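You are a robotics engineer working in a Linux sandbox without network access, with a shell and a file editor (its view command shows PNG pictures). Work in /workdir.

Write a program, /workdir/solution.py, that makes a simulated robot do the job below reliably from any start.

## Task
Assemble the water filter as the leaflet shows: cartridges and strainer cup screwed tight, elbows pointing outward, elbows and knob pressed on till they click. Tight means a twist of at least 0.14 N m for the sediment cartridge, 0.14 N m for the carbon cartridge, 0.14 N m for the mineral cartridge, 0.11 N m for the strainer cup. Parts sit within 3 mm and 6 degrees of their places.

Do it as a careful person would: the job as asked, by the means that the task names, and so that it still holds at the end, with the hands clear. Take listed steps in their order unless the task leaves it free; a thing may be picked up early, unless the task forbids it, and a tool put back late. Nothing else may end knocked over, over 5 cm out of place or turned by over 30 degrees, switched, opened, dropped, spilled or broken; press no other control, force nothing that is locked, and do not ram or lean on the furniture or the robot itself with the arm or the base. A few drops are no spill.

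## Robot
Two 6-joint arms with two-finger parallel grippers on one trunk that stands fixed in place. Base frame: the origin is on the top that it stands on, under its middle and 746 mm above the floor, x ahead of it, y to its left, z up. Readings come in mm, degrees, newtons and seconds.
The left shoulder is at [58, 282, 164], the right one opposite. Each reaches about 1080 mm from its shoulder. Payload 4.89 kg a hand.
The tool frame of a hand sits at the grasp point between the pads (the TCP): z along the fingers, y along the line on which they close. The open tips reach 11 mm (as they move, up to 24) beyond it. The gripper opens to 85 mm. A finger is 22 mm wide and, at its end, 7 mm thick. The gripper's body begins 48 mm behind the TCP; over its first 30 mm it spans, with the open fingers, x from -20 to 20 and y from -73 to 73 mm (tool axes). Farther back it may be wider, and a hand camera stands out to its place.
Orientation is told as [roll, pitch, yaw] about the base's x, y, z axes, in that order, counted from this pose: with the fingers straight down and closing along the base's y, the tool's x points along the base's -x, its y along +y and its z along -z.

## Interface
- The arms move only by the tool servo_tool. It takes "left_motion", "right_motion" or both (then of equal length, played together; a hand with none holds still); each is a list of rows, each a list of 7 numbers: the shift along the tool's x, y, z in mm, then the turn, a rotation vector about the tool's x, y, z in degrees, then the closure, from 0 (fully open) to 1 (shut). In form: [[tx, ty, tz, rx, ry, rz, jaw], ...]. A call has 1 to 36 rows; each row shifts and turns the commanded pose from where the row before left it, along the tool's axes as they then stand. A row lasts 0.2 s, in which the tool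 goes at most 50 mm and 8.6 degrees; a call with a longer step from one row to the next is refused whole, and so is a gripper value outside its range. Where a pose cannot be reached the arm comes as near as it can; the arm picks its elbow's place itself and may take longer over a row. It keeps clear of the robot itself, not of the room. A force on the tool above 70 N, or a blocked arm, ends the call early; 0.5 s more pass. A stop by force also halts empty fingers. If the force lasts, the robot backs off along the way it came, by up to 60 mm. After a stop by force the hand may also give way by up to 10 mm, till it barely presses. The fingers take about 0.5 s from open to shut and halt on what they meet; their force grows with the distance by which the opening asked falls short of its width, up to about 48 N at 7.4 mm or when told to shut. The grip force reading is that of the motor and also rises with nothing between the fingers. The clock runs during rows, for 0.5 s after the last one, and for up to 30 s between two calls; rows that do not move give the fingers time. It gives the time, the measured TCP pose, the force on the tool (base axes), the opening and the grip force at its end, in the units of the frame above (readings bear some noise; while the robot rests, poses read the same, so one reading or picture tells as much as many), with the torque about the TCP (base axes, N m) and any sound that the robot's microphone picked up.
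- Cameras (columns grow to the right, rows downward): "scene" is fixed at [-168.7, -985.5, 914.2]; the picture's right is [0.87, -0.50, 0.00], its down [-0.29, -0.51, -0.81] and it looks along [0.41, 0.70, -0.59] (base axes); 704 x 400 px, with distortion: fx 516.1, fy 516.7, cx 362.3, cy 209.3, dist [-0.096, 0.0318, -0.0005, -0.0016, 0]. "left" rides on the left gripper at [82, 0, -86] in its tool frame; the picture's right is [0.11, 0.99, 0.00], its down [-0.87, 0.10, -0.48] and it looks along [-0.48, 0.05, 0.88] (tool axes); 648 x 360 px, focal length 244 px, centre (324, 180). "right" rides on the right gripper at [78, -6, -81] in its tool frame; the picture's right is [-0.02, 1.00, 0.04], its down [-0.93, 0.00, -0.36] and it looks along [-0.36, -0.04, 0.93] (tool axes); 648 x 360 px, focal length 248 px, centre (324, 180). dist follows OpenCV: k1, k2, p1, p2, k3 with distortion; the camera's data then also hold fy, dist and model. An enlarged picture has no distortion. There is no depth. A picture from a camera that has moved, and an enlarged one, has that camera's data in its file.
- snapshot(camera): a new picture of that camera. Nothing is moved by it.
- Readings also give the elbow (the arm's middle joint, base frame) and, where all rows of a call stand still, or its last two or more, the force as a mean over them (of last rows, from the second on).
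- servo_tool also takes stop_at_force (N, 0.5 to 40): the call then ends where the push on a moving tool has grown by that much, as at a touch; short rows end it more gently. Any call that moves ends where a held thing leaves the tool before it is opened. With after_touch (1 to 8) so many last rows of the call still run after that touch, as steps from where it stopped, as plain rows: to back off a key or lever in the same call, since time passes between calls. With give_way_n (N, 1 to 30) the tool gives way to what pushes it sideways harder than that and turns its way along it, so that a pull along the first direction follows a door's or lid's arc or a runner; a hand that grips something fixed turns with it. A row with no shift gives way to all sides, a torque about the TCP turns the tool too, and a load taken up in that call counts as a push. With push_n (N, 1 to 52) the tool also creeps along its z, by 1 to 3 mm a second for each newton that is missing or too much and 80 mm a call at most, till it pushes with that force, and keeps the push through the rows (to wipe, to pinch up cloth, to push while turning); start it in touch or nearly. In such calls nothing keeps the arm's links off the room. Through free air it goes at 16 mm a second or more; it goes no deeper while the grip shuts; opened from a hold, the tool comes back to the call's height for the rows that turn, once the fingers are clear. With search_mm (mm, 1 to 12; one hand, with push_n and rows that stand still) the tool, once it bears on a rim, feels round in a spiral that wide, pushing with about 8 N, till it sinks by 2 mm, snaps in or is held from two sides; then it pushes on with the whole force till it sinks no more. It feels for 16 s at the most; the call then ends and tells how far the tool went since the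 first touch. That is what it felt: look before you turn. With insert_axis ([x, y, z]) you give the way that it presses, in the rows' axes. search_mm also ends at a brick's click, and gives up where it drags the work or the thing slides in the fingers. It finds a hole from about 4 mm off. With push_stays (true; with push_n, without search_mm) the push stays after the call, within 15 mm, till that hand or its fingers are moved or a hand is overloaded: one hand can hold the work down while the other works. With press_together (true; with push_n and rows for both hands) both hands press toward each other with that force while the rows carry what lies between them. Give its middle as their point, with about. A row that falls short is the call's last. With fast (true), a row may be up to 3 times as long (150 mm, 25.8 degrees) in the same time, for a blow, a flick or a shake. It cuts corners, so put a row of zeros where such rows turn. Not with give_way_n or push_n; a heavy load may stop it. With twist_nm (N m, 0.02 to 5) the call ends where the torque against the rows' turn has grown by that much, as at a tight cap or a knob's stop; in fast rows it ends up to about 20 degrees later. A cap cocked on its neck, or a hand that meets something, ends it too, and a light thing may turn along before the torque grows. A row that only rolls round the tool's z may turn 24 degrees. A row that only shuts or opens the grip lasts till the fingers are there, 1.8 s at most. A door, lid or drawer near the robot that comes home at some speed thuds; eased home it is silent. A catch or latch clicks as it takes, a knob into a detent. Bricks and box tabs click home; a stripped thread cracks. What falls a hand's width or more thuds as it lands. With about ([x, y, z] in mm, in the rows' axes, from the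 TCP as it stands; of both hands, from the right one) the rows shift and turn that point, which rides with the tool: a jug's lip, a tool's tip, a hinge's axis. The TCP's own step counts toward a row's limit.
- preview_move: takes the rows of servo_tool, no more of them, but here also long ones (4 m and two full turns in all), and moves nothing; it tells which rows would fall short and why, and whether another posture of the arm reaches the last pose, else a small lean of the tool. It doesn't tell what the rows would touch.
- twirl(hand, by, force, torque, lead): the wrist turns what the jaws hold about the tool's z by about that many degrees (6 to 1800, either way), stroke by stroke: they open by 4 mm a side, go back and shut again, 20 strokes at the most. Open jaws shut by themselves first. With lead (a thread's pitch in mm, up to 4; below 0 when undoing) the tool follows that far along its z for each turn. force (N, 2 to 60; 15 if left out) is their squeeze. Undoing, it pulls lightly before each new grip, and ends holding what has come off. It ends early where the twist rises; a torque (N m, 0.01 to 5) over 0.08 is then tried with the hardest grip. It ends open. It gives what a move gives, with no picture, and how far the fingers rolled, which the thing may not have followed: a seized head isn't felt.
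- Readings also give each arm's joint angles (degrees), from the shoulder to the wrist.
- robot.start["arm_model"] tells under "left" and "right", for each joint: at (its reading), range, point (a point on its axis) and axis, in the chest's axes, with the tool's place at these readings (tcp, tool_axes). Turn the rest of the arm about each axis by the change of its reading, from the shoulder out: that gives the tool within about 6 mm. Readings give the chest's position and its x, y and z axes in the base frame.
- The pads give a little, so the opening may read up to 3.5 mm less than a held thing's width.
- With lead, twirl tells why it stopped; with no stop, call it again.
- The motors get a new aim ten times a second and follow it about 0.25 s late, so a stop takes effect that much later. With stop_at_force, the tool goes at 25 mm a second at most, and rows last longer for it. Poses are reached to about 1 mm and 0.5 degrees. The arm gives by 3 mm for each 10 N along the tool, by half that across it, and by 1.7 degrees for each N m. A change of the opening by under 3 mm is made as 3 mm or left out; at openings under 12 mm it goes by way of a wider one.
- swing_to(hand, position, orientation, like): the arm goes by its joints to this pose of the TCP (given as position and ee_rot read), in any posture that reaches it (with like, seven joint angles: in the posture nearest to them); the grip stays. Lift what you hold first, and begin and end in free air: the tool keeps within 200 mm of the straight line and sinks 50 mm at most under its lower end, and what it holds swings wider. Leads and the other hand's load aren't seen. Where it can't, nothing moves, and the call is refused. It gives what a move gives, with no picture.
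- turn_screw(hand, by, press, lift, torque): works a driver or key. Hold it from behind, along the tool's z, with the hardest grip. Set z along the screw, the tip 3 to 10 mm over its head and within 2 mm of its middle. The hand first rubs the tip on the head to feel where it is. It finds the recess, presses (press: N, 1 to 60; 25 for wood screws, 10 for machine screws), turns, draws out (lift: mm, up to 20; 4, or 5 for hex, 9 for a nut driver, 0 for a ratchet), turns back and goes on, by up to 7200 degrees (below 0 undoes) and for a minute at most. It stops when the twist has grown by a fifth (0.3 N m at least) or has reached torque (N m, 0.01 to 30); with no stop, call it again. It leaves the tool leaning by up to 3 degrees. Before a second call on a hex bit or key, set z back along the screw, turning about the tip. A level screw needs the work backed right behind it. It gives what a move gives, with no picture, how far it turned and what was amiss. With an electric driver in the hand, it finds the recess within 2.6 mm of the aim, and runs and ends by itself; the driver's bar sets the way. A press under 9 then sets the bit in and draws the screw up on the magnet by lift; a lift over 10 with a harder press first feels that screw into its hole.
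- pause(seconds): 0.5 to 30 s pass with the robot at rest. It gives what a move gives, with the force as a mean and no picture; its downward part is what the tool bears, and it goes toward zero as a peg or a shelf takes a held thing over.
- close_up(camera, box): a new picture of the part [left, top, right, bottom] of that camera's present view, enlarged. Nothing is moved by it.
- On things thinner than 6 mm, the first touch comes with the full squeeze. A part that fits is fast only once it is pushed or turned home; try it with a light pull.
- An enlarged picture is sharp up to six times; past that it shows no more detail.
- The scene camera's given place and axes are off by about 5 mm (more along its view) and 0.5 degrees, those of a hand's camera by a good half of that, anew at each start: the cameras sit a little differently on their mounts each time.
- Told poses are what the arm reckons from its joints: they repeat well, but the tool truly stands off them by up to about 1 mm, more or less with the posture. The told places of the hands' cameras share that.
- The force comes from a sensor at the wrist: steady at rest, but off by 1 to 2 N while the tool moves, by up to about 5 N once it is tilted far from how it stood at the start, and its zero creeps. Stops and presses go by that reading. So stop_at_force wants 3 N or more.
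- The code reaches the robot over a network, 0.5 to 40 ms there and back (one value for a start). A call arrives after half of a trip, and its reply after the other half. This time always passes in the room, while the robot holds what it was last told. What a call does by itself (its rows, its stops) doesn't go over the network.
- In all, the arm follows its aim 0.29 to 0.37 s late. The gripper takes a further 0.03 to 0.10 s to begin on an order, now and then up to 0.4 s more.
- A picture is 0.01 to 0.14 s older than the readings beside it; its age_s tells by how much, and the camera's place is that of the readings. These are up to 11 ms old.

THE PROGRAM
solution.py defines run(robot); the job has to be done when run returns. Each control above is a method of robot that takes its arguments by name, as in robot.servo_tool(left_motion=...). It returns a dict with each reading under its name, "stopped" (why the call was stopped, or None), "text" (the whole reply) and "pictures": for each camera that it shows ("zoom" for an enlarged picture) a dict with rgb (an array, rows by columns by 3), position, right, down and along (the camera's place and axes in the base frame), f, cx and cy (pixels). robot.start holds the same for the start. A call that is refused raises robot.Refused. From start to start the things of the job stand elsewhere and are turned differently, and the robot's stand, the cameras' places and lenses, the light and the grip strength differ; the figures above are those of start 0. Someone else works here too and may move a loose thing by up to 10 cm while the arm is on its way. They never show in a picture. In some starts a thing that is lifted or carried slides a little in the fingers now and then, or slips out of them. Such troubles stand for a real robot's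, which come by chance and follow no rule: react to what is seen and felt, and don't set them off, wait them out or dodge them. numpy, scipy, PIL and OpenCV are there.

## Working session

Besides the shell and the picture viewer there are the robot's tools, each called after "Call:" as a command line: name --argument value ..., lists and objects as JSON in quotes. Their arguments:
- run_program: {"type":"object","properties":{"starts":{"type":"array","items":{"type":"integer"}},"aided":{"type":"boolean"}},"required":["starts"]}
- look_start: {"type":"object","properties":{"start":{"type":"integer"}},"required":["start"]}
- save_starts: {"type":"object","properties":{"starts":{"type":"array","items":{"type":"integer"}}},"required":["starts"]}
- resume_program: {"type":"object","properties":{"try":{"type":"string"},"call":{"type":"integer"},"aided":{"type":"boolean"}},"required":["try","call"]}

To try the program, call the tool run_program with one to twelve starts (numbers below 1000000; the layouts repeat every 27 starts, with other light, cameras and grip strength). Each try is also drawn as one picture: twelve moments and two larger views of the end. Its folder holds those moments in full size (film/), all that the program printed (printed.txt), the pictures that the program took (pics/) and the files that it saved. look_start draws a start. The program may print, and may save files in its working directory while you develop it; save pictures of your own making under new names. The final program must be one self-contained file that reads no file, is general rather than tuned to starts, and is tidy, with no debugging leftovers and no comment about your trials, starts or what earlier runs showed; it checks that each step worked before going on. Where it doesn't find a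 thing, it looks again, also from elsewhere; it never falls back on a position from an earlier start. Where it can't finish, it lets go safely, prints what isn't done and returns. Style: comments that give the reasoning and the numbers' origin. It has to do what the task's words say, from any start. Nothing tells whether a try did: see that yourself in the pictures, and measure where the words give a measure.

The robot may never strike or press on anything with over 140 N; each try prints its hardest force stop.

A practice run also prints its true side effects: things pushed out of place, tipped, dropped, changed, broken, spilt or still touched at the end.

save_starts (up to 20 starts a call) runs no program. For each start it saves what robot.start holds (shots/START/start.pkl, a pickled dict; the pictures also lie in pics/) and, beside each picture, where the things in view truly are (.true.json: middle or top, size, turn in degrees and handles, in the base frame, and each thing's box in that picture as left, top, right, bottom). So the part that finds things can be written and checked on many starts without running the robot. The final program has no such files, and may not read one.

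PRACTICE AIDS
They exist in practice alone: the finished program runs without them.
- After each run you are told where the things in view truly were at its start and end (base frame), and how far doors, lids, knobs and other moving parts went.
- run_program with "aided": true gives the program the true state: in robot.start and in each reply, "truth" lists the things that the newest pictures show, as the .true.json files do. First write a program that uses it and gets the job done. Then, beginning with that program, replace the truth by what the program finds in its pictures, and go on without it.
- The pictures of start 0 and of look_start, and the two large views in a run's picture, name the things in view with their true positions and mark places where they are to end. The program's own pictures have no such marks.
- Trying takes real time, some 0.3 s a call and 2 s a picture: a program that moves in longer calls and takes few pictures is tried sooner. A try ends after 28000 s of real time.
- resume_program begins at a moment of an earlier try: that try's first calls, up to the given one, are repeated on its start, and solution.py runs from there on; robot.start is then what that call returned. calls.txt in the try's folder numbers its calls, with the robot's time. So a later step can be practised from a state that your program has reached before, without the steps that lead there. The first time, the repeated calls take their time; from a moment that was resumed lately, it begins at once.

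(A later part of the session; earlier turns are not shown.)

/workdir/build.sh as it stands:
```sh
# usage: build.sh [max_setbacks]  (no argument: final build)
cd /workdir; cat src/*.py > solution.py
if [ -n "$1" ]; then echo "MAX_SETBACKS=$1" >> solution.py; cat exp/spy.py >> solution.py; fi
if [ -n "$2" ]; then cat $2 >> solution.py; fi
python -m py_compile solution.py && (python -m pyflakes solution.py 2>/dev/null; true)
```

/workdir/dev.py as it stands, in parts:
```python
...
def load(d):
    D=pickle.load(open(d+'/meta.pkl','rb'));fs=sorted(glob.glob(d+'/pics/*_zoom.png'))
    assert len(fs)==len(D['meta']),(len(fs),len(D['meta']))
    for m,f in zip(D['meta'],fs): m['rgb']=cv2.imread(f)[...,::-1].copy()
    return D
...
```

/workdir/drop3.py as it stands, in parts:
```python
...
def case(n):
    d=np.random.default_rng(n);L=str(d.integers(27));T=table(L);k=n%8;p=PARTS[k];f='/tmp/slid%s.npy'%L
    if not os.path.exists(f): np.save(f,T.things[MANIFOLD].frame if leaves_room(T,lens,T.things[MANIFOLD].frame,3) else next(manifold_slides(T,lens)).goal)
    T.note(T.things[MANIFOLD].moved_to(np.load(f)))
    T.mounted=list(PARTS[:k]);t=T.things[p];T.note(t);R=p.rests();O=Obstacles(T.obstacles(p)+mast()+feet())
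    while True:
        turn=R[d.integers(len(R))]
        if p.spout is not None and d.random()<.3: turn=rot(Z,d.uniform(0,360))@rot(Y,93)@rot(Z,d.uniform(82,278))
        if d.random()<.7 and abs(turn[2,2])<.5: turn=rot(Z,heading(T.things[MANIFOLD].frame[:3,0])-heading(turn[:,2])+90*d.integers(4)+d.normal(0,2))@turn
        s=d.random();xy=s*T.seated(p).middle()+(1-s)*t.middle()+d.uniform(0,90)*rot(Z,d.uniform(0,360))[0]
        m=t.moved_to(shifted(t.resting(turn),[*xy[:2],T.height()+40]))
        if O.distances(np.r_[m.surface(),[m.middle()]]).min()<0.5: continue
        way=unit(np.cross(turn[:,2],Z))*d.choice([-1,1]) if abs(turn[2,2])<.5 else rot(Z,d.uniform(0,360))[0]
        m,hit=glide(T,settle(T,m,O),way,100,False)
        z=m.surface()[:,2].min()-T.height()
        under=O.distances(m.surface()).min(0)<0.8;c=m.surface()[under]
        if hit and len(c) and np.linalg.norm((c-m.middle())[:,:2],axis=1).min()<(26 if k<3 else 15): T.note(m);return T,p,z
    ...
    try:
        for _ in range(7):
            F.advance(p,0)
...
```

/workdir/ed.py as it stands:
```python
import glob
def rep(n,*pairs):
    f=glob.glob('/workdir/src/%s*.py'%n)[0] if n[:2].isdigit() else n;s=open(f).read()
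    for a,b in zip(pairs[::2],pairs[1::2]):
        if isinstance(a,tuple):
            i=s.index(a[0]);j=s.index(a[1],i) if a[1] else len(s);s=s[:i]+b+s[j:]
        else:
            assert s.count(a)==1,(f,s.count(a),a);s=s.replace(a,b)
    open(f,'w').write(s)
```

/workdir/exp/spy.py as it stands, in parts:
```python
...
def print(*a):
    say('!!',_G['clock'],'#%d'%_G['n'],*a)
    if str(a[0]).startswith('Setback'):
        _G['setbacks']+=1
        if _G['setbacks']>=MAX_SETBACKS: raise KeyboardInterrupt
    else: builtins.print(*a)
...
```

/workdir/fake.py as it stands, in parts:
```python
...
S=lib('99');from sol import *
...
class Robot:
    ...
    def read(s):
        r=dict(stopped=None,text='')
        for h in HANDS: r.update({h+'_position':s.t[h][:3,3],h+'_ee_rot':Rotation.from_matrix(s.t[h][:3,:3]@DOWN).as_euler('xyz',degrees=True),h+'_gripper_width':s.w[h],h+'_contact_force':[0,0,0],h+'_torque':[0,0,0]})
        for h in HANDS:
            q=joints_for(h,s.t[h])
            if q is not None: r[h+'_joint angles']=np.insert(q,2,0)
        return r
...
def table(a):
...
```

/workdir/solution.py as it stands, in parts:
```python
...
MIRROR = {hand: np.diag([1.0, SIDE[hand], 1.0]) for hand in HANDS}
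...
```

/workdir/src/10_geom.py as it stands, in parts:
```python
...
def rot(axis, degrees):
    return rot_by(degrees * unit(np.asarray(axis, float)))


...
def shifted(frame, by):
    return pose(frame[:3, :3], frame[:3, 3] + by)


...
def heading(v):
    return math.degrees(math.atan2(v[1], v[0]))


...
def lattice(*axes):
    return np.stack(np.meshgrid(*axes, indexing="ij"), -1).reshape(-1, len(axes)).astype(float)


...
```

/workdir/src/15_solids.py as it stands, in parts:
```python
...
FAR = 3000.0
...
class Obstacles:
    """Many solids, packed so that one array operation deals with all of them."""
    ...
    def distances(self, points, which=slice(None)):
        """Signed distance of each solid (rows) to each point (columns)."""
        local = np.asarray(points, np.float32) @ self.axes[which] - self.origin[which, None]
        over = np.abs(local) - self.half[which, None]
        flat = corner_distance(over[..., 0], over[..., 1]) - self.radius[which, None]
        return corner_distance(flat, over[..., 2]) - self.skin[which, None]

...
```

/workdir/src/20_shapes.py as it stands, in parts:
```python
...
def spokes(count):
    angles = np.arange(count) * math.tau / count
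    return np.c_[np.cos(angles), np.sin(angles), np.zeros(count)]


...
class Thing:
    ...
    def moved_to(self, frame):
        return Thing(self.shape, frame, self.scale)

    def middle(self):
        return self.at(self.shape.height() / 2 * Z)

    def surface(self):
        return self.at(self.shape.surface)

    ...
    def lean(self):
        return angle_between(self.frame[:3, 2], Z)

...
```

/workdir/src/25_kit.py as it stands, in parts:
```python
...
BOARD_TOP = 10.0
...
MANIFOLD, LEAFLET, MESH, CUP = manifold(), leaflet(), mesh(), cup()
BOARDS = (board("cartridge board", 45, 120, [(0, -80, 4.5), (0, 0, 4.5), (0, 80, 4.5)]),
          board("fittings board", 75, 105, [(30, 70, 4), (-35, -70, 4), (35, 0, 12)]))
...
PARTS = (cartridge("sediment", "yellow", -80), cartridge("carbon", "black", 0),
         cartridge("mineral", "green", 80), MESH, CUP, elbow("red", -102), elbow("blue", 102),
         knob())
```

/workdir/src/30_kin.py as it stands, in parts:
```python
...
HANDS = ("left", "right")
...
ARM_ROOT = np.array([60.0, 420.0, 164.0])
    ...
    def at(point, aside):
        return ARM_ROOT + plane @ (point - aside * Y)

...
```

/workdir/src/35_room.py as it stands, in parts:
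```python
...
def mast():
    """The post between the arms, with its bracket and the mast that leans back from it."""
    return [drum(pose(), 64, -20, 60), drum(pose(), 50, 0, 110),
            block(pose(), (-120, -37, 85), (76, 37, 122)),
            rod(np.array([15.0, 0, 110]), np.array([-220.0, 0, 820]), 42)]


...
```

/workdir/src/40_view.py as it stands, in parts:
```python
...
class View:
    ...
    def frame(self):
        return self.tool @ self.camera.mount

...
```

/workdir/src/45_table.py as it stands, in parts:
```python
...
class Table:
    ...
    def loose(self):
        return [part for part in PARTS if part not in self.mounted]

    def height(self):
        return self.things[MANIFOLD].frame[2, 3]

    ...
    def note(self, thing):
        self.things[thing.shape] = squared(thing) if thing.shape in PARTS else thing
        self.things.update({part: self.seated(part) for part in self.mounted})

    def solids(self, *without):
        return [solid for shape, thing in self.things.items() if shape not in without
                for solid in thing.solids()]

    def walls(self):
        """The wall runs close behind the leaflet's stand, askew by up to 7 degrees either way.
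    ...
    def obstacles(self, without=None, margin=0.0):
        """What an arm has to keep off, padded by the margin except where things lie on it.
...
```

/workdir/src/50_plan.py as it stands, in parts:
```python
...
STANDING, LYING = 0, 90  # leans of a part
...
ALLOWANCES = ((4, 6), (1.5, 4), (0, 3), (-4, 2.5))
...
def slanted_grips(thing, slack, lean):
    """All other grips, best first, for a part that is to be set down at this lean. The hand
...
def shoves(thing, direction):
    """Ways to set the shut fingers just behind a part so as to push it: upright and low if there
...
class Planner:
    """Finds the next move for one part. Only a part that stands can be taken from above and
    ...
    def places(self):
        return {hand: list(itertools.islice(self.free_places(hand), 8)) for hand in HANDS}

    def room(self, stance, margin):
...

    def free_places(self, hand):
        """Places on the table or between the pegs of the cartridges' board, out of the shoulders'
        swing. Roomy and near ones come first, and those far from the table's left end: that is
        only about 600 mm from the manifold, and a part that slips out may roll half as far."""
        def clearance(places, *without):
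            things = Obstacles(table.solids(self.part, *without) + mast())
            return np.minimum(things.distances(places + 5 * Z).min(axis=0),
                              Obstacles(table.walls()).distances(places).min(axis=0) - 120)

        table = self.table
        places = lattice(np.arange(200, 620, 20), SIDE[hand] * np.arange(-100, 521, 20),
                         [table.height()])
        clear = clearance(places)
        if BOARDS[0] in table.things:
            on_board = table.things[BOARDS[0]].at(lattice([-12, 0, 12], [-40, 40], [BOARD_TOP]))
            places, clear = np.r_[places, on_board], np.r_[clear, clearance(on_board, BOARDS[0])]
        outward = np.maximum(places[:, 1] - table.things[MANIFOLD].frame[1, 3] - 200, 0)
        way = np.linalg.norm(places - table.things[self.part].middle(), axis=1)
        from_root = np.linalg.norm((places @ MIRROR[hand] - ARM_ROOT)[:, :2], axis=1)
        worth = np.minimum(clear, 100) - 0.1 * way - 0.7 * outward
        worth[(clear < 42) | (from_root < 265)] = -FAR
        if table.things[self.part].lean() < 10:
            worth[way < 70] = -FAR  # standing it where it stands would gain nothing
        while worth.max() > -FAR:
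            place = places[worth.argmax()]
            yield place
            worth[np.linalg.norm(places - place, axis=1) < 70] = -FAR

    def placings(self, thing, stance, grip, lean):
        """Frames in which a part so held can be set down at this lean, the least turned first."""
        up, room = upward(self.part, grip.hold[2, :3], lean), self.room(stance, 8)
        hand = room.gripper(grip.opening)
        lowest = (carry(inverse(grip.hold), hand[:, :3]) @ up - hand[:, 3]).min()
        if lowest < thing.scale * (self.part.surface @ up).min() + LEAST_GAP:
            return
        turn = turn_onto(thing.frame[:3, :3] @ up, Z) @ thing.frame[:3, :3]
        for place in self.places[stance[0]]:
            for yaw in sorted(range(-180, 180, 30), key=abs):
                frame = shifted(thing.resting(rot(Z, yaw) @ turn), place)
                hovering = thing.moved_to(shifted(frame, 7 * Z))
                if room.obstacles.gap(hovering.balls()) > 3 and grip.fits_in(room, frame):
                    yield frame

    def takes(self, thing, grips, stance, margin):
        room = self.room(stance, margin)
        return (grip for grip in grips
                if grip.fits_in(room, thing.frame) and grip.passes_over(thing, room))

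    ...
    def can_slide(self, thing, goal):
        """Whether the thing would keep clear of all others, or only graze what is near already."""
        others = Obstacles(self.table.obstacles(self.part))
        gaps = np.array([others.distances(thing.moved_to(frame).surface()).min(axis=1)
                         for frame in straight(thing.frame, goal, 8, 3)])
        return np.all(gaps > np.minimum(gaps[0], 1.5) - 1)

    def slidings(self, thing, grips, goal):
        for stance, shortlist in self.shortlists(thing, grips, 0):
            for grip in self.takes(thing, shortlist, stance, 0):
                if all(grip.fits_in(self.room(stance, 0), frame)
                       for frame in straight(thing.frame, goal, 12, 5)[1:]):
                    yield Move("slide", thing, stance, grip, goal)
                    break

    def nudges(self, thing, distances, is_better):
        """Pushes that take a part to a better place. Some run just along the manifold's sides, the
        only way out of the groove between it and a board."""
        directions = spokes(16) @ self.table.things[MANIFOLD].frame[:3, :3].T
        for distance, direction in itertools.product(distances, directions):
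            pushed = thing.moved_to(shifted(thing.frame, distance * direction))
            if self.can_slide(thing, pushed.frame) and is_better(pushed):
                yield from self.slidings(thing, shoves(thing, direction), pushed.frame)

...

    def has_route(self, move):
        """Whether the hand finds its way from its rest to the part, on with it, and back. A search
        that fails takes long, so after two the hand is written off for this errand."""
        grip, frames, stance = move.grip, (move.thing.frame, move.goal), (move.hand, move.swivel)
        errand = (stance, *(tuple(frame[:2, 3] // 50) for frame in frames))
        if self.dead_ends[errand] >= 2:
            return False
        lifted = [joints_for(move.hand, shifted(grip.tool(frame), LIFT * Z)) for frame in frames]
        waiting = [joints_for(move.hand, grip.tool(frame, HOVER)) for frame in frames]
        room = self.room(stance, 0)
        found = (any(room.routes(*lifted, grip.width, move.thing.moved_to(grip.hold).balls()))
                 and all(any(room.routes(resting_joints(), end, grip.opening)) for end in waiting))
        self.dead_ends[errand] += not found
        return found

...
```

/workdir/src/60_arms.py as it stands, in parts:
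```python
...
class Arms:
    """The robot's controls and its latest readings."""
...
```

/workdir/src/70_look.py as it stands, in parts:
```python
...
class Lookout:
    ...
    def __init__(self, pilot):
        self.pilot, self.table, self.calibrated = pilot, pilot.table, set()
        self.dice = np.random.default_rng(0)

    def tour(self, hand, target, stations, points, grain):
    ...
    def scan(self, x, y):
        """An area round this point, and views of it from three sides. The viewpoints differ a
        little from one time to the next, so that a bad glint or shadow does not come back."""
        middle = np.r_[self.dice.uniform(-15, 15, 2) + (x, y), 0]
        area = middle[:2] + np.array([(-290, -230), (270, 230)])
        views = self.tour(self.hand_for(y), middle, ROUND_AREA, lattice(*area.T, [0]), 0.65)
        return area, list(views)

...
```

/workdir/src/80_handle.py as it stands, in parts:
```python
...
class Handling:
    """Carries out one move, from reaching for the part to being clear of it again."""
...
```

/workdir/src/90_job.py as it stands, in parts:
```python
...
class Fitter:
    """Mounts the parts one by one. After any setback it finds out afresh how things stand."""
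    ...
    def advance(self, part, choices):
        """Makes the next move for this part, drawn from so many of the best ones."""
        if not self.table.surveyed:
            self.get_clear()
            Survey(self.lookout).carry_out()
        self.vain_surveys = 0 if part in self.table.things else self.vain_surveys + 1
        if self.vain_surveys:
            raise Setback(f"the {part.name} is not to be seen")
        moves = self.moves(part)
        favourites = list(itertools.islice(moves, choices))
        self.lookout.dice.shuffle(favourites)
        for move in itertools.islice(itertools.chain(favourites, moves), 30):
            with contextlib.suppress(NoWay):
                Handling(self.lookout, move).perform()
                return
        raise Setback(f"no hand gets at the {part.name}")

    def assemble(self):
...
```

View /tmp/a.png

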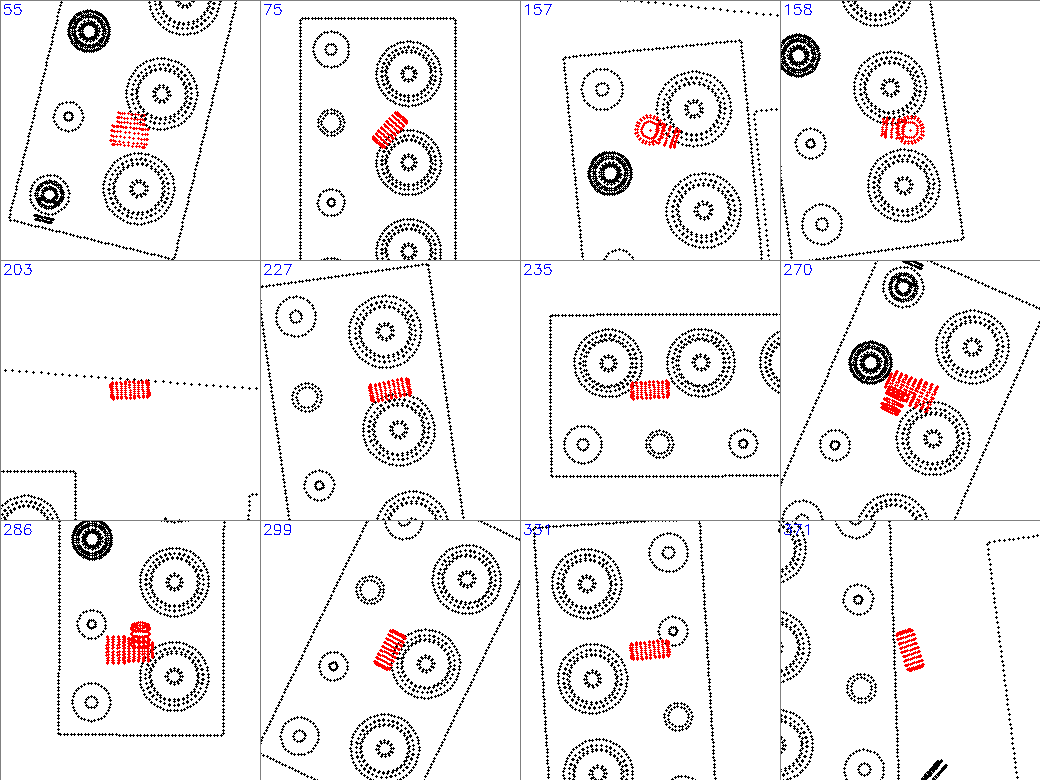

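```bash
cd /workdir && export OMP_NUM_THREADS=1 OPENBLAS_NUM_THREADS=1 && cat > t43.py <<'EOF'
from drop3 import *
import builtins;print=builtins.print
for n in map(int,sys.argv[1:]):
    T,p,z=case(n);P=Planner(T,lens,p);th=T.things[p];grips=list(itertools.islice(slanted_grips(th,6,LYING),40));print('case',n,len(grips),round(heading(T.things[MANIFOLD].frame[:3,0])))
    for m,s in ALLOWANCES[1:]:
        for lean in(0,90):
            G_=list(slanted_grips(th,s,lean));print('  ',m,lean,len(G_),[len(list(P.takes(th,G_,st,m))) for st in P.stances[:2]],end='')
    print()
    for dist in (25,80,140):
        o=[]
        for d in spokes(16)@T.things[MANIFOLD].frame[:3,:3].T:
            pu=th.moved_to(shifted(th.frame,dist*d));c=P.can_slide(th,pu.frame);sl=any(P.slidings(th,shoves(th,d),pu.frame))
            if c or sl: o.append('%d:%s%s%s'%(round(heading(d)),'c'*bool(c),'s'*sl,'f'*any(any(P.takes(pu,grips,s,4)) for s in P.stances[:2])))
        print(dist,*o)
EOF
python t43.py 371 203 299 > /tmp/a.txt & python t43.py 75 235 331 286; wait; cat /tmp/a.txt
```

```text
case 75 38 180
   1.5 0 4 [0, 0]   1.5 90 38 [0, 0]   0 0 4 [0, 0]   0 90 38 [0, 0]   -4 0 4 [0, 0]   -4 90 38 [0, 0]
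25 -68:c 45:c 67:c 90:c 112:c 135:c
80 112:c
140 112:cf
case 235 40 -90
   1.5 0 10 [0, 0]   1.5 90 56 [0, 0]   0 0 10 [0, 0]   0 90 56 [0, 0]   -4 0 10 [0, 0]   -4 90 56 [0, 0]
25 -45:s 135:c 158:c -180:c -157:c -135:c
80
140
case 331 40 3
   1.5 0 10 [0, 0]   1.5 90 60 [0, 0]   0 0 10 [0, 0]   0 90 60 [0, 0]   -4 0 10 [0, 0]   -4 90 60 [0, 0]
25 3:cs 26:cs 48:cs 71:s 93:s 138:s 161:s -177:cs -154:cs -132:c -109:c -87:c -19:s
80 3:s -177:s -109:cf -87:cf
140 3:sf -177:s -109:cf -87:cf
case 286 28 180
   1.5 0 4 [0, 0]   1.5 90 78 [0, 0]   0 0 4 [0, 0]   0 90 78 [0, 0]   -4 0 4 [0, 0]   -4 90 78 [0, 0]
25 180:s -135:s -113:s -90:s -45:s -23:s 0:c 90:c 112:c 135:c
80 112:c
140 112:cf
case 371 40 2
   1.5 0 12 [0, 0]   1.5 90 62 [0, 0]   0 0 12 [0, 0]   0 90 62 [0, 0]   -4 0 12 [0, 0]   -4 90 62 [0, 0]
25 2:cs 24:s 47:s 69:s 92:s 137:s 159:s -178:cs -156:c -133:cf -111:cf -88:cf -66:cf -43:cf -21:c
80 2:cs -178:cs -156:cf -133:cf -43:cf -21:cf
140 2:cs -21:cf
case 203 40 180
   1.5 0 8 [0, 0]   1.5 90 54 [0, 0]   0 0 8 [0, 0]   0 90 54 [0, 0]   -4 0 8 [0, 0]   -4 90 54 [0, 0]
25 180:cf -158:cf -135:cf -113:cf -90:s -68:s -45:s -23:s 0:s 22:s 45:s 67:s 90:cs 112:cf 135:cf 157:cf
80 180:cf -158:cf -135:cf -113:cf -90:s 90:cs 112:cf 135:c
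140 180:cf -113:cf 90:cf 112:c
case 299 40 154
   1.5 0 8 [0, 0]   1.5 90 56 [0, 0]   0 0 8 [0, 0]   0 90 56 [0, 0]   -4 0 8 [0, 0]   -4 90 56 [0, 0]
25 154:c -48:s -26:c -3:c 19:c 42:c 64:c 87:c 109:c 132:c
80 64:cf
140 64:cf
```

```bash
cd /workdir && export OMP_NUM_THREADS=1 OPENBLAS_NUM_THREADS=1 && python - <<'EOF'
from ed import rep
s=open('src/50_plan.py').read()
a=s.index('    def nudges(');b=s.index('    def has_route(')
s=s[:a]+'''    def pushes(self, distances):
        """Some run just along the manifold's sides, the only way out of a groove beside it."""
        directions = spokes(16) @ self.table.things[MANIFOLD].frame[:3, :3].T
        return [distance * direction for distance in distances for direction in directions]

    def nudges(self, thing, pushes):
        for push in pushes:
            yield from self.slidings(thing, shoves(thing, push), shifted(thing.frame, push))

    def freeings(self, thing):
        """Pushes that take a part away from what keeps the fingers from getting round it."""
        def frees(push):
            pushed = thing.moved_to(shifted(thing.frame, push))
            return self.can_slide(thing, pushed.frame) and any(
                any(self.takes(pushed, grips, stance, 4)) for stance in self.stances[:2])

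        grips = list(itertools.islice(slanted_grips(thing, 6, LYING), 40))
        if not frees(0 * X):
            yield from self.nudges(thing, filter(frees, self.pushes((25, 45, 80, 140, 200))))

    def last_resorts(self, thing):
        """Any push, since the part will then lie otherwise; rather one away from the nearest tall
        things. Chance has a say too, so that a vain push is not made over and over."""
        def drawback(push):
            crowding = np.exp(-others.distances([thing.middle() + push + 20 * Z]) / 40).sum()
            is_clear = self.can_slide(thing, shifted(thing.frame, push))
            return math.log(crowding) - 0.5 * is_clear + DICE.random()

        others = Obstacles(self.table.solids(self.part, *BOARDS) + mast())
        yield from self.nudges(thing, sorted(self.pushes((12, 25, 45, 80)), key=drawback))

'''+s[b:]
open('src/50_plan.py','w').write(s)
rep('50','''        """Whether the thing would keep clear of all others, or only graze what is near already."""
        others = Obstacles(self.table.obstacles(self.part))
        gaps = np.array([others.distances(thing.moved_to(frame).surface()).min(axis=1)
''','''        """Whether the thing would keep clear of all others, or only graze what is near already.
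        It rides over what is as flat as the manifold's discs."""
        others = Obstacles(self.table.obstacles(self.part))
        gaps = np.array([others.distances(thing.moved_to(frame).surface() + 3 * Z).min(axis=1)
''')
rep('70','''        self.dice = np.random.default_rng(0)
''','','self.dice.uniform','DICE.uniform')
rep('90','self.lookout.dice.shuffle','DICE.shuffle')
EOF
sed -n 1,30p src/10_geom.py; grep -n "def straight" -A12 src/10_geom.py
```

```text
# ---------------------------------------------------------------------------
# Poses (4 x 4 matrices in the base frame; mm and degrees throughout)
# ---------------------------------------------------------------------------

X, Y, Z = np.eye(3)
DOWN = np.diag([-1.0, 1.0, -1.0])  # the tool's axes when its orientation reads zero


def unit(v):
    return v / np.maximum(np.linalg.norm(v, axis=-1, keepdims=True), 1e-9)


def rot_by(turn_vector):
    return cv2.Rodrigues(np.radians(turn_vector))[0]


def rot(axis, degrees):
    return rot_by(degrees * unit(np.asarray(axis, float)))


def pose(turn=np.eye(3), place=(0, 0, 0)):
    frame = np.eye(4)
    frame[:3, :3], frame[:3, 3] = turn, place
    return frame


def inverse(frame):
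    return pose(frame[:3, :3].T, -frame[:3, :3].T @ frame[:3, 3])
76:def straight(start, goal, step, turn):
77-    """Poses from start to goal, at most `step` mm and `turn` degrees apart."""
78-    shift = goal[:3, 3] - start[:3, 3]
79-    spin = turn_vector(goal[:3, :3] @ start[:3, :3].T)
80-    count = max(1, math.ceil(max(np.linalg.norm(shift) / step, np.linalg.norm(spin) / turn)))
81-    return [pose(rot_by(share * spin) @ start[:3, :3],
82-                 start[:3, 3] + share * shift) for share in np.linspace(0, 1, count + 1)]
```

```bash
cd /workdir && export OMP_NUM_THREADS=1 OPENBLAS_NUM_THREADS=1 && python - <<'EOF'
from ed import rep
rep('00','''from scipy.spatial.transform import Rotation
''','''from scipy.spatial.transform import Rotation

DICE = np.random.default_rng(0)  # varies a step that has to be repeated
''')
rep('50','''    leans = [np.eye(3), rot(X, 25), rot(X, -25), rot(Y, 25), rot(Y, -25)]
''','''    leans = [np.eye(3)] + [rot(axis, angle) for angle in (25, -25, 50, -50) for axis in (X, Y)]
''')
EOF
sed -i 's/for _ in range(7):/for _ in range(12):/' drop3.py
timeout 560 python drop3.py 55 75 157 158 203 227 > /tmp/a.txt 2>&1 & timeout 560 python drop3.py 235 270 286 299 331 371; wait; cat /tmp/a.txt
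```

```text
235 [392  85] z33 me:R35SLIDE[12s]12LSLIDE[24s]12LSLIDE[28s]24LSLIDE[11s]12LSLIDE[44s]12R35SLIDE[34s]12RSLIDE[39s]25LSLIDE[34s]12LSLIDE[33s]12LSLIDE[33s]11RSLIDE[56s]25LSLIDE[32s]12 LOOP 386s
270 [345  -8] z35 bl:RSLIDE11RSLIDE12RSLIDE[58s]11RSLIDE[45s]1255 [290  28] z34 fl:LSLIDE[27s]11LSLIDE[79s]25LSLIDE[59s]25LSLIDE[10s]12LSLIDE[49s]12LSLIDE[51s]25LSLIDE[59s]12LSLIDE[57s]12LSLIDE[45s]12LSLIDE[37s]12
```

```bash
cd /workdir && export OMP_NUM_THREADS=1 OPENBLAS_NUM_THREADS=1 && python - <<'EOF'
from ed import rep
rep('50','''    leans = [np.eye(3)] + [rot(axis, angle) for angle in (25, -25, 50, -50) for axis in (X, Y)]
''','''    leans = [np.eye(3), rot(X, 25), rot(X, -25), rot(Y, 25), rot(Y, -25)]
''','''            is_clear = self.can_slide(thing, shifted(thing.frame, push))
            return math.log(crowding) - 0.5 * is_clear + DICE.random()
''','''            is_blocked = not self.can_slide(thing, shifted(thing.frame, push))
            return is_blocked, crowding * DICE.uniform(1, 1.5)
''','''        """Any push, since the part will then lie otherwise; rather one away from the nearest tall
        things. Chance has a say too, so that a vain push is not made over and over."""''','''        """Any push, since the part will then lie otherwise; rather a clear one, away from the
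        nearest tall things. Chance has a say too, so that a vain push is not made over and over."""''')
EOF
sed -i 's/for _ in range(12):/for _ in range(8):/' drop3.py; sh build.sh
(python drop3.py 371 203 299 $(seq 400 500) > /tmp/a.txt 2>&1 & python drop3.py 286 331 75 $(seq 501 600) > /tmp/b.txt 2>&1; wait); cat /tmp/a.txt /tmp/b.txt | wc -l; cat /tmp/a.txt /tmp/b.txt | grep -E 'SLIDE|FAIL|LOOP|Error' | sed 's/SLIDE/>/g;s/\[[0-9]*s\]//g'
```

```text
Still running in the background as job /tmp/bash_jobs.1000/9fdcd6f2011f (pid 13434).
```

```bash
cat /tmp/a.txt /tmp/b.txt | wc -l; cat /tmp/a.txt /tmp/b.txt | grep -E 'SLIDE|FAIL|LOOP|Error' | sed 's/SLIDE/>/g;s/\[[0-9]*s\]//g'
```

```text
205
371 [337 -38] z0 me:R>80R>44R>11R>25RlRsR ok 65s
203 [470  23] z0 me:L>12L>12L>80L>44LlLsL ok 76s
299 [271  36] z33 me:L>12L>25L>12L>12L>12L>11L>11L>11 LOOP 121s
403 [ 201 -138] z0 me:R>44RlLsL ok 11s
405 [458 -94] z0 re:R>24R>79RlLsL ok 14s
411 [244 -22] z0 me:R>79RlRsR ok 8s
414 [361 -27] z34 FAIL blue 100s
415 [283  27] z33 FAIL flow 69s
419 [ 378 -155] z0 st:Rs me:R>11R>80RlLsL ok 20s
420 [186  -2] z32 st:R>11R>11Ll!3.0LsLarc45 ok 29s
447 [ 242 -135] z33 fl:R>25RlRsR ok 8s
455 [315  55] z34 fl:L>80RlL35sL ok 16s
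459 [322 116] z32 FAIL mesh 34s
461 [469  -6] z0 re:R>45R>45RsR ok 59s
463 [237  56] z0 fl:L>45LlLsL ok 21s
467 [275  35] z33 me:L>79LlLsL ok 11s
471 [311  -9] z36 fl:R>45RsL ok 10s
475 [262 -64] z37 me:R>11R>12R>11R>12L>11R>12R>11R>12 LOOP 258s
486 [216  57] z33 bl:L>25RlLsL ok 20s
494 [342 -65] z35 bl:R>11R>11R>11R>12 FAIL blue 341s
499 [225  10] z33 me:L>12286 [218 147] z33 bl:L>12L>12R>12R>12 FAIL blue 110s
331 [273  97] z34 me:L>24Ls!3.0R ok 26s
75 [279  18] z31 me:L>12L>12L>12L>12L>12L>12L>12L>12 LOOP 240s
515 [355 -90] z0 me:R>80Rl!3.0RsR ok 25s
525 [320   0] z0 re:L>11L>12R>25 bl:Rl re:R>79LlRsL ok 23s
531 [338  16] z34 me:L>140Ll!4.0LsL ok 11s
533 [ 293 -211] z0 re:R>25RlLsL ok 8s
547 [317 132] z33 me:L>12L>12L>12L>12L>12L>12L>12L>12 LOOP 124s
550 [325 -68] z0 bl:L>200Rl!4.0L35sL ok 20s
563 [ 332 -122] z0 me:R>200RlRsR ok 10s
571 [418  31] z34 me:L>44Ll!4.0LsL ok 8s
579 [351 -36] z0 me:R>11R>80R>25R>25R>11R>45R>11R>45 LOOP 154s
587 [ 340 -106] z0 me:R>25RlRsR ok 5s
590 [335  -2] z34 bl:R>11L>25R>25L>12L>12L>11L>12L>11 LOOP 119s
599 [214  47] z0 fl:R>44R35sL ok 14s
```

```bash
kill -- -$(cat /tmp/bash_jobs.1000/9fdcd6f2011f/pid) 2>/dev/null; cd /workdir && export OMP_NUM_THREADS=1 OPENBLAS_NUM_THREADS=1 && cat > risk2.py <<'EOF'
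# how much of the small parts' carrying is over the manifold
from fake import *
import fake
fake.out=lambda x:O.append(x);O=[];R_=[]
_c=Handling.carry_over;_f=Arms.follow;P=[]
def follow(s,h,poses,*a,**k): P.extend(poses);return _f(s,h,poses,*a,**k)
Arms.follow=follow
def co(s,frame,height):
    P.clear();_c(s,frame,height)
    if s.part is CUP and height==45: return
    m=np.array([s.held.moved_to(p@s.held.frame).middle() for p in P]);d=Obstacles(s.table.things[MANIFOLD].solids()[:1]).distances(m*[1,1,0]+10*Z)[0]
    R_.append((np.mean(d<30),np.mean(d[3:10]<30) if len(d)>3 else 0,m[:,2].mean()))
Handling.carry_over=co
for a in sys.argv[1:]:
    S.MOVES_PER_PART=9;R=Robot();F=Fitter(R);T=table(a);T.mounted=list(PARTS[:3]);T.note(T.things[MANIFOLD].moved_to(np.load('/tmp/slid%s.npy'%a)));F.table.__dict__=T.__dict__;F.pilot.draw_in=lambda:None;O.clear();G['t']=time.process_time()
    F.assemble();sys.stdout.write(a+re.sub(r'arc\d+|\[\d+s\]','',''.join(O))+('FAIL' if T.loose() else '')+'\n');sys.stdout.flush()
r=np.array(R_);sys.stdout.write('carries %d over %.1f early %.1f height %.0f\n'%(len(r),r[:,0].sum(),r[:,1].sum(),r[:,2].mean()))
EOF
python risk2.py $(seq 0 26) > /tmp/a.txt 2>&1 &
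sleep 6; cp src/50_plan.py /tmp/50_before.py; python - <<'EOF'
from ed import rep
s=open('src/50_plan.py').read()
a=s.index('    def free_places(');b=s.index('    def placings(')
s=s[:a]+'''    def clearance(self, places, *without):
        things = Obstacles(self.table.solids(self.part, *without) + mast())
        return np.minimum(things.distances(places + 5 * Z).min(axis=0),
                          Obstacles(self.table.walls()).distances(places).min(axis=0) - 120)

    def free_places(self):
        """Places on the table or between the pegs of the cartridges' board, out of the shoulders'
        swing. Roomy and near ones come first, and those far from the table's left end: that is
        only about 600 mm from the manifold, and a part that slips out may roll half as far."""
        table, thing, board = self.table, self.table.things[self.part], BOARDS[0]
        places = lattice(np.arange(200, 620, 20), np.arange(-520, 521, 20), [table.height()])
        clear = self.clearance(places)
        if board in table.things:
            on_board = table.things[board].at(lattice([-12, 0, 12], [-40, 40], [BOARD_TOP]))
            places, clear = np.r_[places, on_board], np.r_[clear, self.clearance(on_board, board)]
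        way = np.linalg.norm(places - thing.middle(), axis=1)
        outward = np.maximum(places[:, 1] - table.things[MANIFOLD].frame[1, 3] - 200, 0)
        from_shoulder = np.linalg.norm((np.abs(places) - ARM_ROOT)[:, :2], axis=1)
        worth = np.minimum(clear, 100) - 0.1 * way - 0.7 * outward
        worth[(clear < 42) | (from_shoulder < 265)] = -FAR
        if thing.lean() < 10:
            worth[way < 70] = -FAR  # standing it where it stands would gain nothing
        while worth.max() > -FAR:
            place = places[worth.argmax()]
            yield place
            worth[np.linalg.norm(places - place, axis=1) < 70] = -FAR

'''+s[b:]
open('src/50_plan.py','w').write(s)
rep('50','''        return {hand: list(itertools.islice(self.free_places(hand), 8)) for hand in HANDS}
''','''        return list(itertools.islice(self.free_places(), 12))
''','for place in self.places[stance[0]]:','for place in self.places:')
EOF
python risk2.py $(seq 0 26) > /tmp/b.txt 2>&1; wait; paste /tmp/a.txt /tmp/b.txt
```

```text
0 me:RsR st:RsR re:LsR bl:RlRsR fl:L	0 me:RsR st:RsR re:LsR bl:RlRsR fl:L
1 me:L st:L35sL re:L35l!3.0LsL bl:RlRsR fl:RsL	1 me:L st:L35sL re:L35l!3.0LsL bl:RlRsR fl:RsL
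2 me:R st:RsR re:RlLsL bl:RlRsR fl:R	2 me:R st:RsR re:RlRsR bl:RlRsR fl:R
3 me:L st:RsL re:LlRsL bl:RsR fl:RsL	3 me:L st:RsL re:LlLsL bl:RsR fl:RsL
4 me:R st:RlRsR re:RlRsL bl:RsR fl:L	4 me:R st:RlRsR re:RlRsL bl:RsR fl:L
5 me:R st:RlRsR re:RlRsR bl:RsL fl:R	5 me:R st:RlRsR re:RlRsR bl:RsL fl:R
6 me:R st:RsR bl:Rl!3.0 re:RlRsR bl:RsR fl:L	6 me:R st:RsR bl:Rl!3.0 re:RlRsR bl:RsR fl:L
7 me:R st:RsL re:RlRsR bl:RlRsR fl:L	7 me:R st:RsL re:RlRsR bl:RlRsR fl:L
8 me:R st:RsR re:Rl!4.0LsR bl:RlLsL fl:R	8 me:R st:RsR re:Rl!4.0LsR bl:RlRlRsL fl:R
9 me:R st:RlRsR re:RlRsR bl:RsL fl:L	9 me:R st:RlRsR re:RlRsR bl:RsL fl:L
10 me:R st:RlRsR re:Rl!4.0RsL bl:Rl!4.0LsL fl:R	10 me:R st:RlRsR re:Rl!4.0RsL bl:Rl!4.0LsL fl:R
11 me:L35 st:RsR re:RlLsR35 bl:LsR fl:RsR	11 me:L35 st:RsR re:RlLsR35 bl:LsR fl:RsR
12 me:R st:RsR re:RsR bl:RlRsR fl:RsR	12 me:R st:RsR re:RsR bl:RlRsR fl:RsR
13 me:R st:RsR re:Rl!4.0RsR bl:Rl!4.0RsR fl:L	13 me:R st:RsR re:Rl!4.0RsR bl:Rl!4.0RsR fl:L
14 me:R st:RsR re:RsR bl:RlLsR fl:R	14 me:R st:RsR re:RsR bl:RlLsR fl:R
15 me:R st:Rs!4.0R re:LsR bl:RsR fl:L	15 me:R st:Rs!4.0R re:LsR bl:RsR fl:L
16 me:L st:RlRsR re:LsL bl:RlRsR fl:RsR	16 me:L st:RlRsR re:LsL bl:RlRsR fl:RsR
17 me:R st:RsL re:RlRsR bl:LsL fl:RsL	17 me:R st:RsL re:RlRsR bl:LsL fl:RsL
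18 me:R st:RsR re:RlRsR bl:RsR fl:L	18 me:R st:RsR re:RlRsR bl:RsR fl:L
19 me:R st:RsR re:RsL bl:RlRsR fl:R	19 me:R st:RsR re:RsL bl:RlRsR fl:R
20 me:R st:RsR re:LlLsL bl:Rl!4.0RsR fl:L	20 me:R st:RsR re:LlRsL bl:Rl!4.0RsR fl:L
21 me:R bl:Rl st:RlLsR re:RsR bl:LsL fl:L35	21 me:R bl:Rl st:RlLsR re:RsR bl:LsL fl:L35
22 me:R st:RlRsL re:LsL bl:RsR fl:L	22 me:R st:RlRsL re:LsL bl:RsR fl:L
23 me:R st:RsL re:Rl!4.0RsL bl:RlRsR fl:R	23 me:R st:RsL re:Rl!4.0RsL bl:RlRsR fl:R
24 me:R st:RsR re:RlRsL bl:RlRsR fl:R	24 me:R st:RsR re:RlRsL bl:RlRsR fl:R
25 me:R st:RlRsR re:RlRsR bl:RlRsR fl:R	25 me:R st:RlRsR re:RlRsR bl:RlRsR fl:R
26 me:R st:RsR re:LsL bl:RlLsL fl:R	26 me:R st:RsR re:LsL bl:RlRsL fl:R
carries 267 over 66.8 early 23.8 height 96	carries 268 over 64.7 early 23.0 height 94
```

```bash
cd /workdir && export OMP_NUM_THREADS=1 OPENBLAS_NUM_THREADS=1 && python - <<'EOF'
from ed import rep
rep('50','''        return list(itertools.islice(self.free_places(), 12))
''','''        return {hand: list(itertools.islice(self.free_places(hand), 8)) for hand in HANDS}
''','for place in self.places:','for place in self.places[stance[0]]:',
'def free_places(self):','def free_places(self, hand):',
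'''        places = lattice(np.arange(200, 620, 20), np.arange(-520, 521, 20), [table.height()])
''','''        places = lattice(range(200, 601, 20), range(-100, 521, 20), [table.height()]) @ MIRROR[hand]
''','''        """Any push, since the part will then lie otherwise; rather a clear one, away from the
        nearest tall things. Chance has a say too, so that a vain push is not made over and over."""''','''        """Any push, since the part will then lie otherwise; rather a clear one, away from the
        nearest tall things. Chance has a say too, lest a vain push be made over and over."""''')
EOF
sh build.sh; awk 'length>100' solution.py; (python fake.py $(seq 0 2 26) $(seq -f '%g:1' 0 2 26) > /tmp/a.txt 2>&1 & python fake.py $(seq 1 2 26) $(seq -f '%g:1' 1 2 26) > /tmp/b.txt 2>&1; wait); cat /tmp/a.txt /tmp/b.txt | sed 's/arc[0-9]*//;s/ me:.*=>/ =>/' | paste - - 
```

```text
Still running in the background as job /tmp/bash_jobs.1000/709d00be122a (pid 14020).
```

```bash
cat /tmp/bash_jobs.1000/709d00be122a/stdout | tail -70; cat /tmp/bash_jobs.1000/709d00be122a/stderr | tail
```

```text
0 se:LsL ca:LsL mi:L => ok 20s	2 se:L ca:LsL mi:LlLsL => ok 25s
4 se:RsR ca:L mi:LsL => ok 24s	6 se:L ca:LsL mi:LsL => ok 20s
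8 se:LsL ca:LsL mi:RsR => ok 30s	10 se:LsR ca:LsL mi:LlRsR => ok 32s
12 ma:RSLIDE se:LsL ca:LsL mi:L => ok 19s	14 se:LsL ca:LlLsL mi:LsL => ok 24s
16 ma:RSLIDE[56s] se:LsL ca:LsL mi:LsL => ok 77s	18 se:LsL ca:LsL mi:LsL => ok 16s
20 se:LsL ca:LsL mi:LsL => ok 20s	22 se:LsL ca:LsL mi:LsL => ok 18s
24 se:LsL ca:LsL mi:LsL => ok 18s	26 se:LsL ca:LsL mi:LsL => ok 18s
0:1 se:Rs[43s]L ca:LsL mi:LsL => ok 62s	2:1 se:L ca:LsL mi:LlRsR => ok 24s
4:1 se:LsL ca:L mi:LsL => ok 15s	6:1 se:L ca:LsL mi:LsL => ok 13s
8:1 se:LsL ca:RsR mi:LsL => ok 23s	10:1 se:L ca:LsL mi:LsL => ok 17s
12:1 ma:RSLIDE se:LsL ca:LsL mi:L => ok 22s	14:1 se:RsL ca:LlLsL mi:LsL => ok 24s
16:1 ma:RSLIDE[59s] se:LsL ca:LsL mi:LsL => ok 92s	18:1 se:LsL ca:LsL mi:LsL => ok 18s
20:1 se:LsL ca:LsL mi:LsL => ok 27s	22:1 se:LsL ca:RsL mi:RsR => ok 24s
24:1 se:LsL ca:LsL mi:LsL => ok 21s	26:1 se:LsL ca:LsL mi:LsL => ok 23s
1 ma:RSLIDE[78s] se:L ca:RsL mi:LsL => ok 109s	3 se:LlLsL ca:RsR mi:LsL => ok 33s
5 se:LsL ca:LsL mi:LsL => ok 20s	7 se:L ca:L mi:R35sR => ok 20s
9 se:LsL ca:LsL mi:LsL => ok 22s	11 ma:RSLIDE[27s] se:LsL ca:LlLsL mi:LsL => ok 52s
13 se:LsL ca:LsL mi:LlLsL => ok 24s	15 se:LsL ca:LsL mi:LsL => ok 20s
17 se:LsL ca:LsL mi:LsL => ok 20s	19 se:LlLsL ca:LsL mi:LsL => ok 23s
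21 se:L ca:LsL mi:L => ok 25s	23 se:L ca:LsL mi:LsL => ok 23s
25 se:LlRsL ca:LsL mi:L => ok 22s	1:1 ma:RSLIDE[62s] se:L ca:LsL mi:R35sL => ok 90s
3:1 se:LsL ca:LsL mi:LsL => ok 22s	5:1 se:LsL ca:LsL mi:LlRsR => ok 29s
7:1 se:L ca:L mi:LsL => ok 15s	9:1 se:LsL ca:LsL mi:LsL => ok 22s
11:1 ma:RSLIDE[28s] se:LsL ca:R35sR mi:LsL => ok 51s	13:1 se:LsL ca:LsL mi:R35sR => ok 28s
15:1 se:LsL ca:LsL mi:LlRsL => ok 26s	17:1 se:LsL ca:LlLsL mi:R35sL => ok 31s
19:1 se:RsR ca:LsL mi:LsL => ok 25s	21:1 se:L ca:LsL mi:L => ok 17s
23:1 se:L ca:LsL mi:LsL => ok 20s	25:1 se:LlLsL ca:LsL mi:L => ok 22s
```

```bash
cd /workdir; ls; ls src; wc -l src/* solution.py; cat build.sh
```

```text
__pycache__
build.sh
dev.py
dims.py
drop.py
drop2.py
drop3.py
dv.py
ed.py
exp
fake.py
grid.py
lg.sh
mem.sh
mkres.py
mktables.py
mont.py
old
ov.sh
pics
qstat.py
replay.py
risk.py
risk2.py
runs
short.sh
shots
sm.sh
solution.py
sq.py
src
start0
t1.py
t10.py
t11.py
t12.py
t13.py
t14.py
t15.py
t16.py
t17.py
t18.py
t19.py
t2.py
t20.py
t21.py
t22.py
t23.py
t24.py
t25.py
t26.py
t27.py
t28.py
t29.py
t3.py
t30.py
t31.py
t32.py
t33.py
t34.py
t35.py
t36.py
t37.py
t38.py
t39.py
t4.py
t40.py
t41.py
t42.py
t43.py
t5.py
t6.py
t7.py
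t8.py
t9.py
tab.py
tables
top.py
tri.py
vw.py
why.py
00_head.py
10_geom.py
15_solids.py
20_shapes.py
25_kit.py
30_kin.py
35_room.py
40_view.py
45_table.py
50_plan.py
60_arms.py
65_pilot.py
70_look.py
80_handle.py
90_job.py
    14 src/00_head.py
    82 src/10_geom.py
    87 src/15_solids.py
   121 src/20_shapes.py
   129 src/25_kit.py
   118 src/30_kin.py
   139 src/35_room.py
   295 src/40_view.py
   165 src/45_table.py
   394 src/50_plan.py
   112 src/60_arms.py
    85 src/65_pilot.py
   231 src/70_look.py
   236 src/80_handle.py
    78 src/90_job.py
  2286 solution.py
  4572 total
# usage: build.sh [max_setbacks]  (no argument: final build)
cd /workdir; cat src/*.py > solution.py
if [ -n "$1" ]; then echo "MAX_SETBACKS=$1" >> solution.py; cat exp/spy.py >> solution.py; fi
if [ -n "$2" ]; then cat $2 >> solution.py; fi
python -m py_compile solution.py && (python -m pyflakes solution.py 2>/dev/null; true)
```

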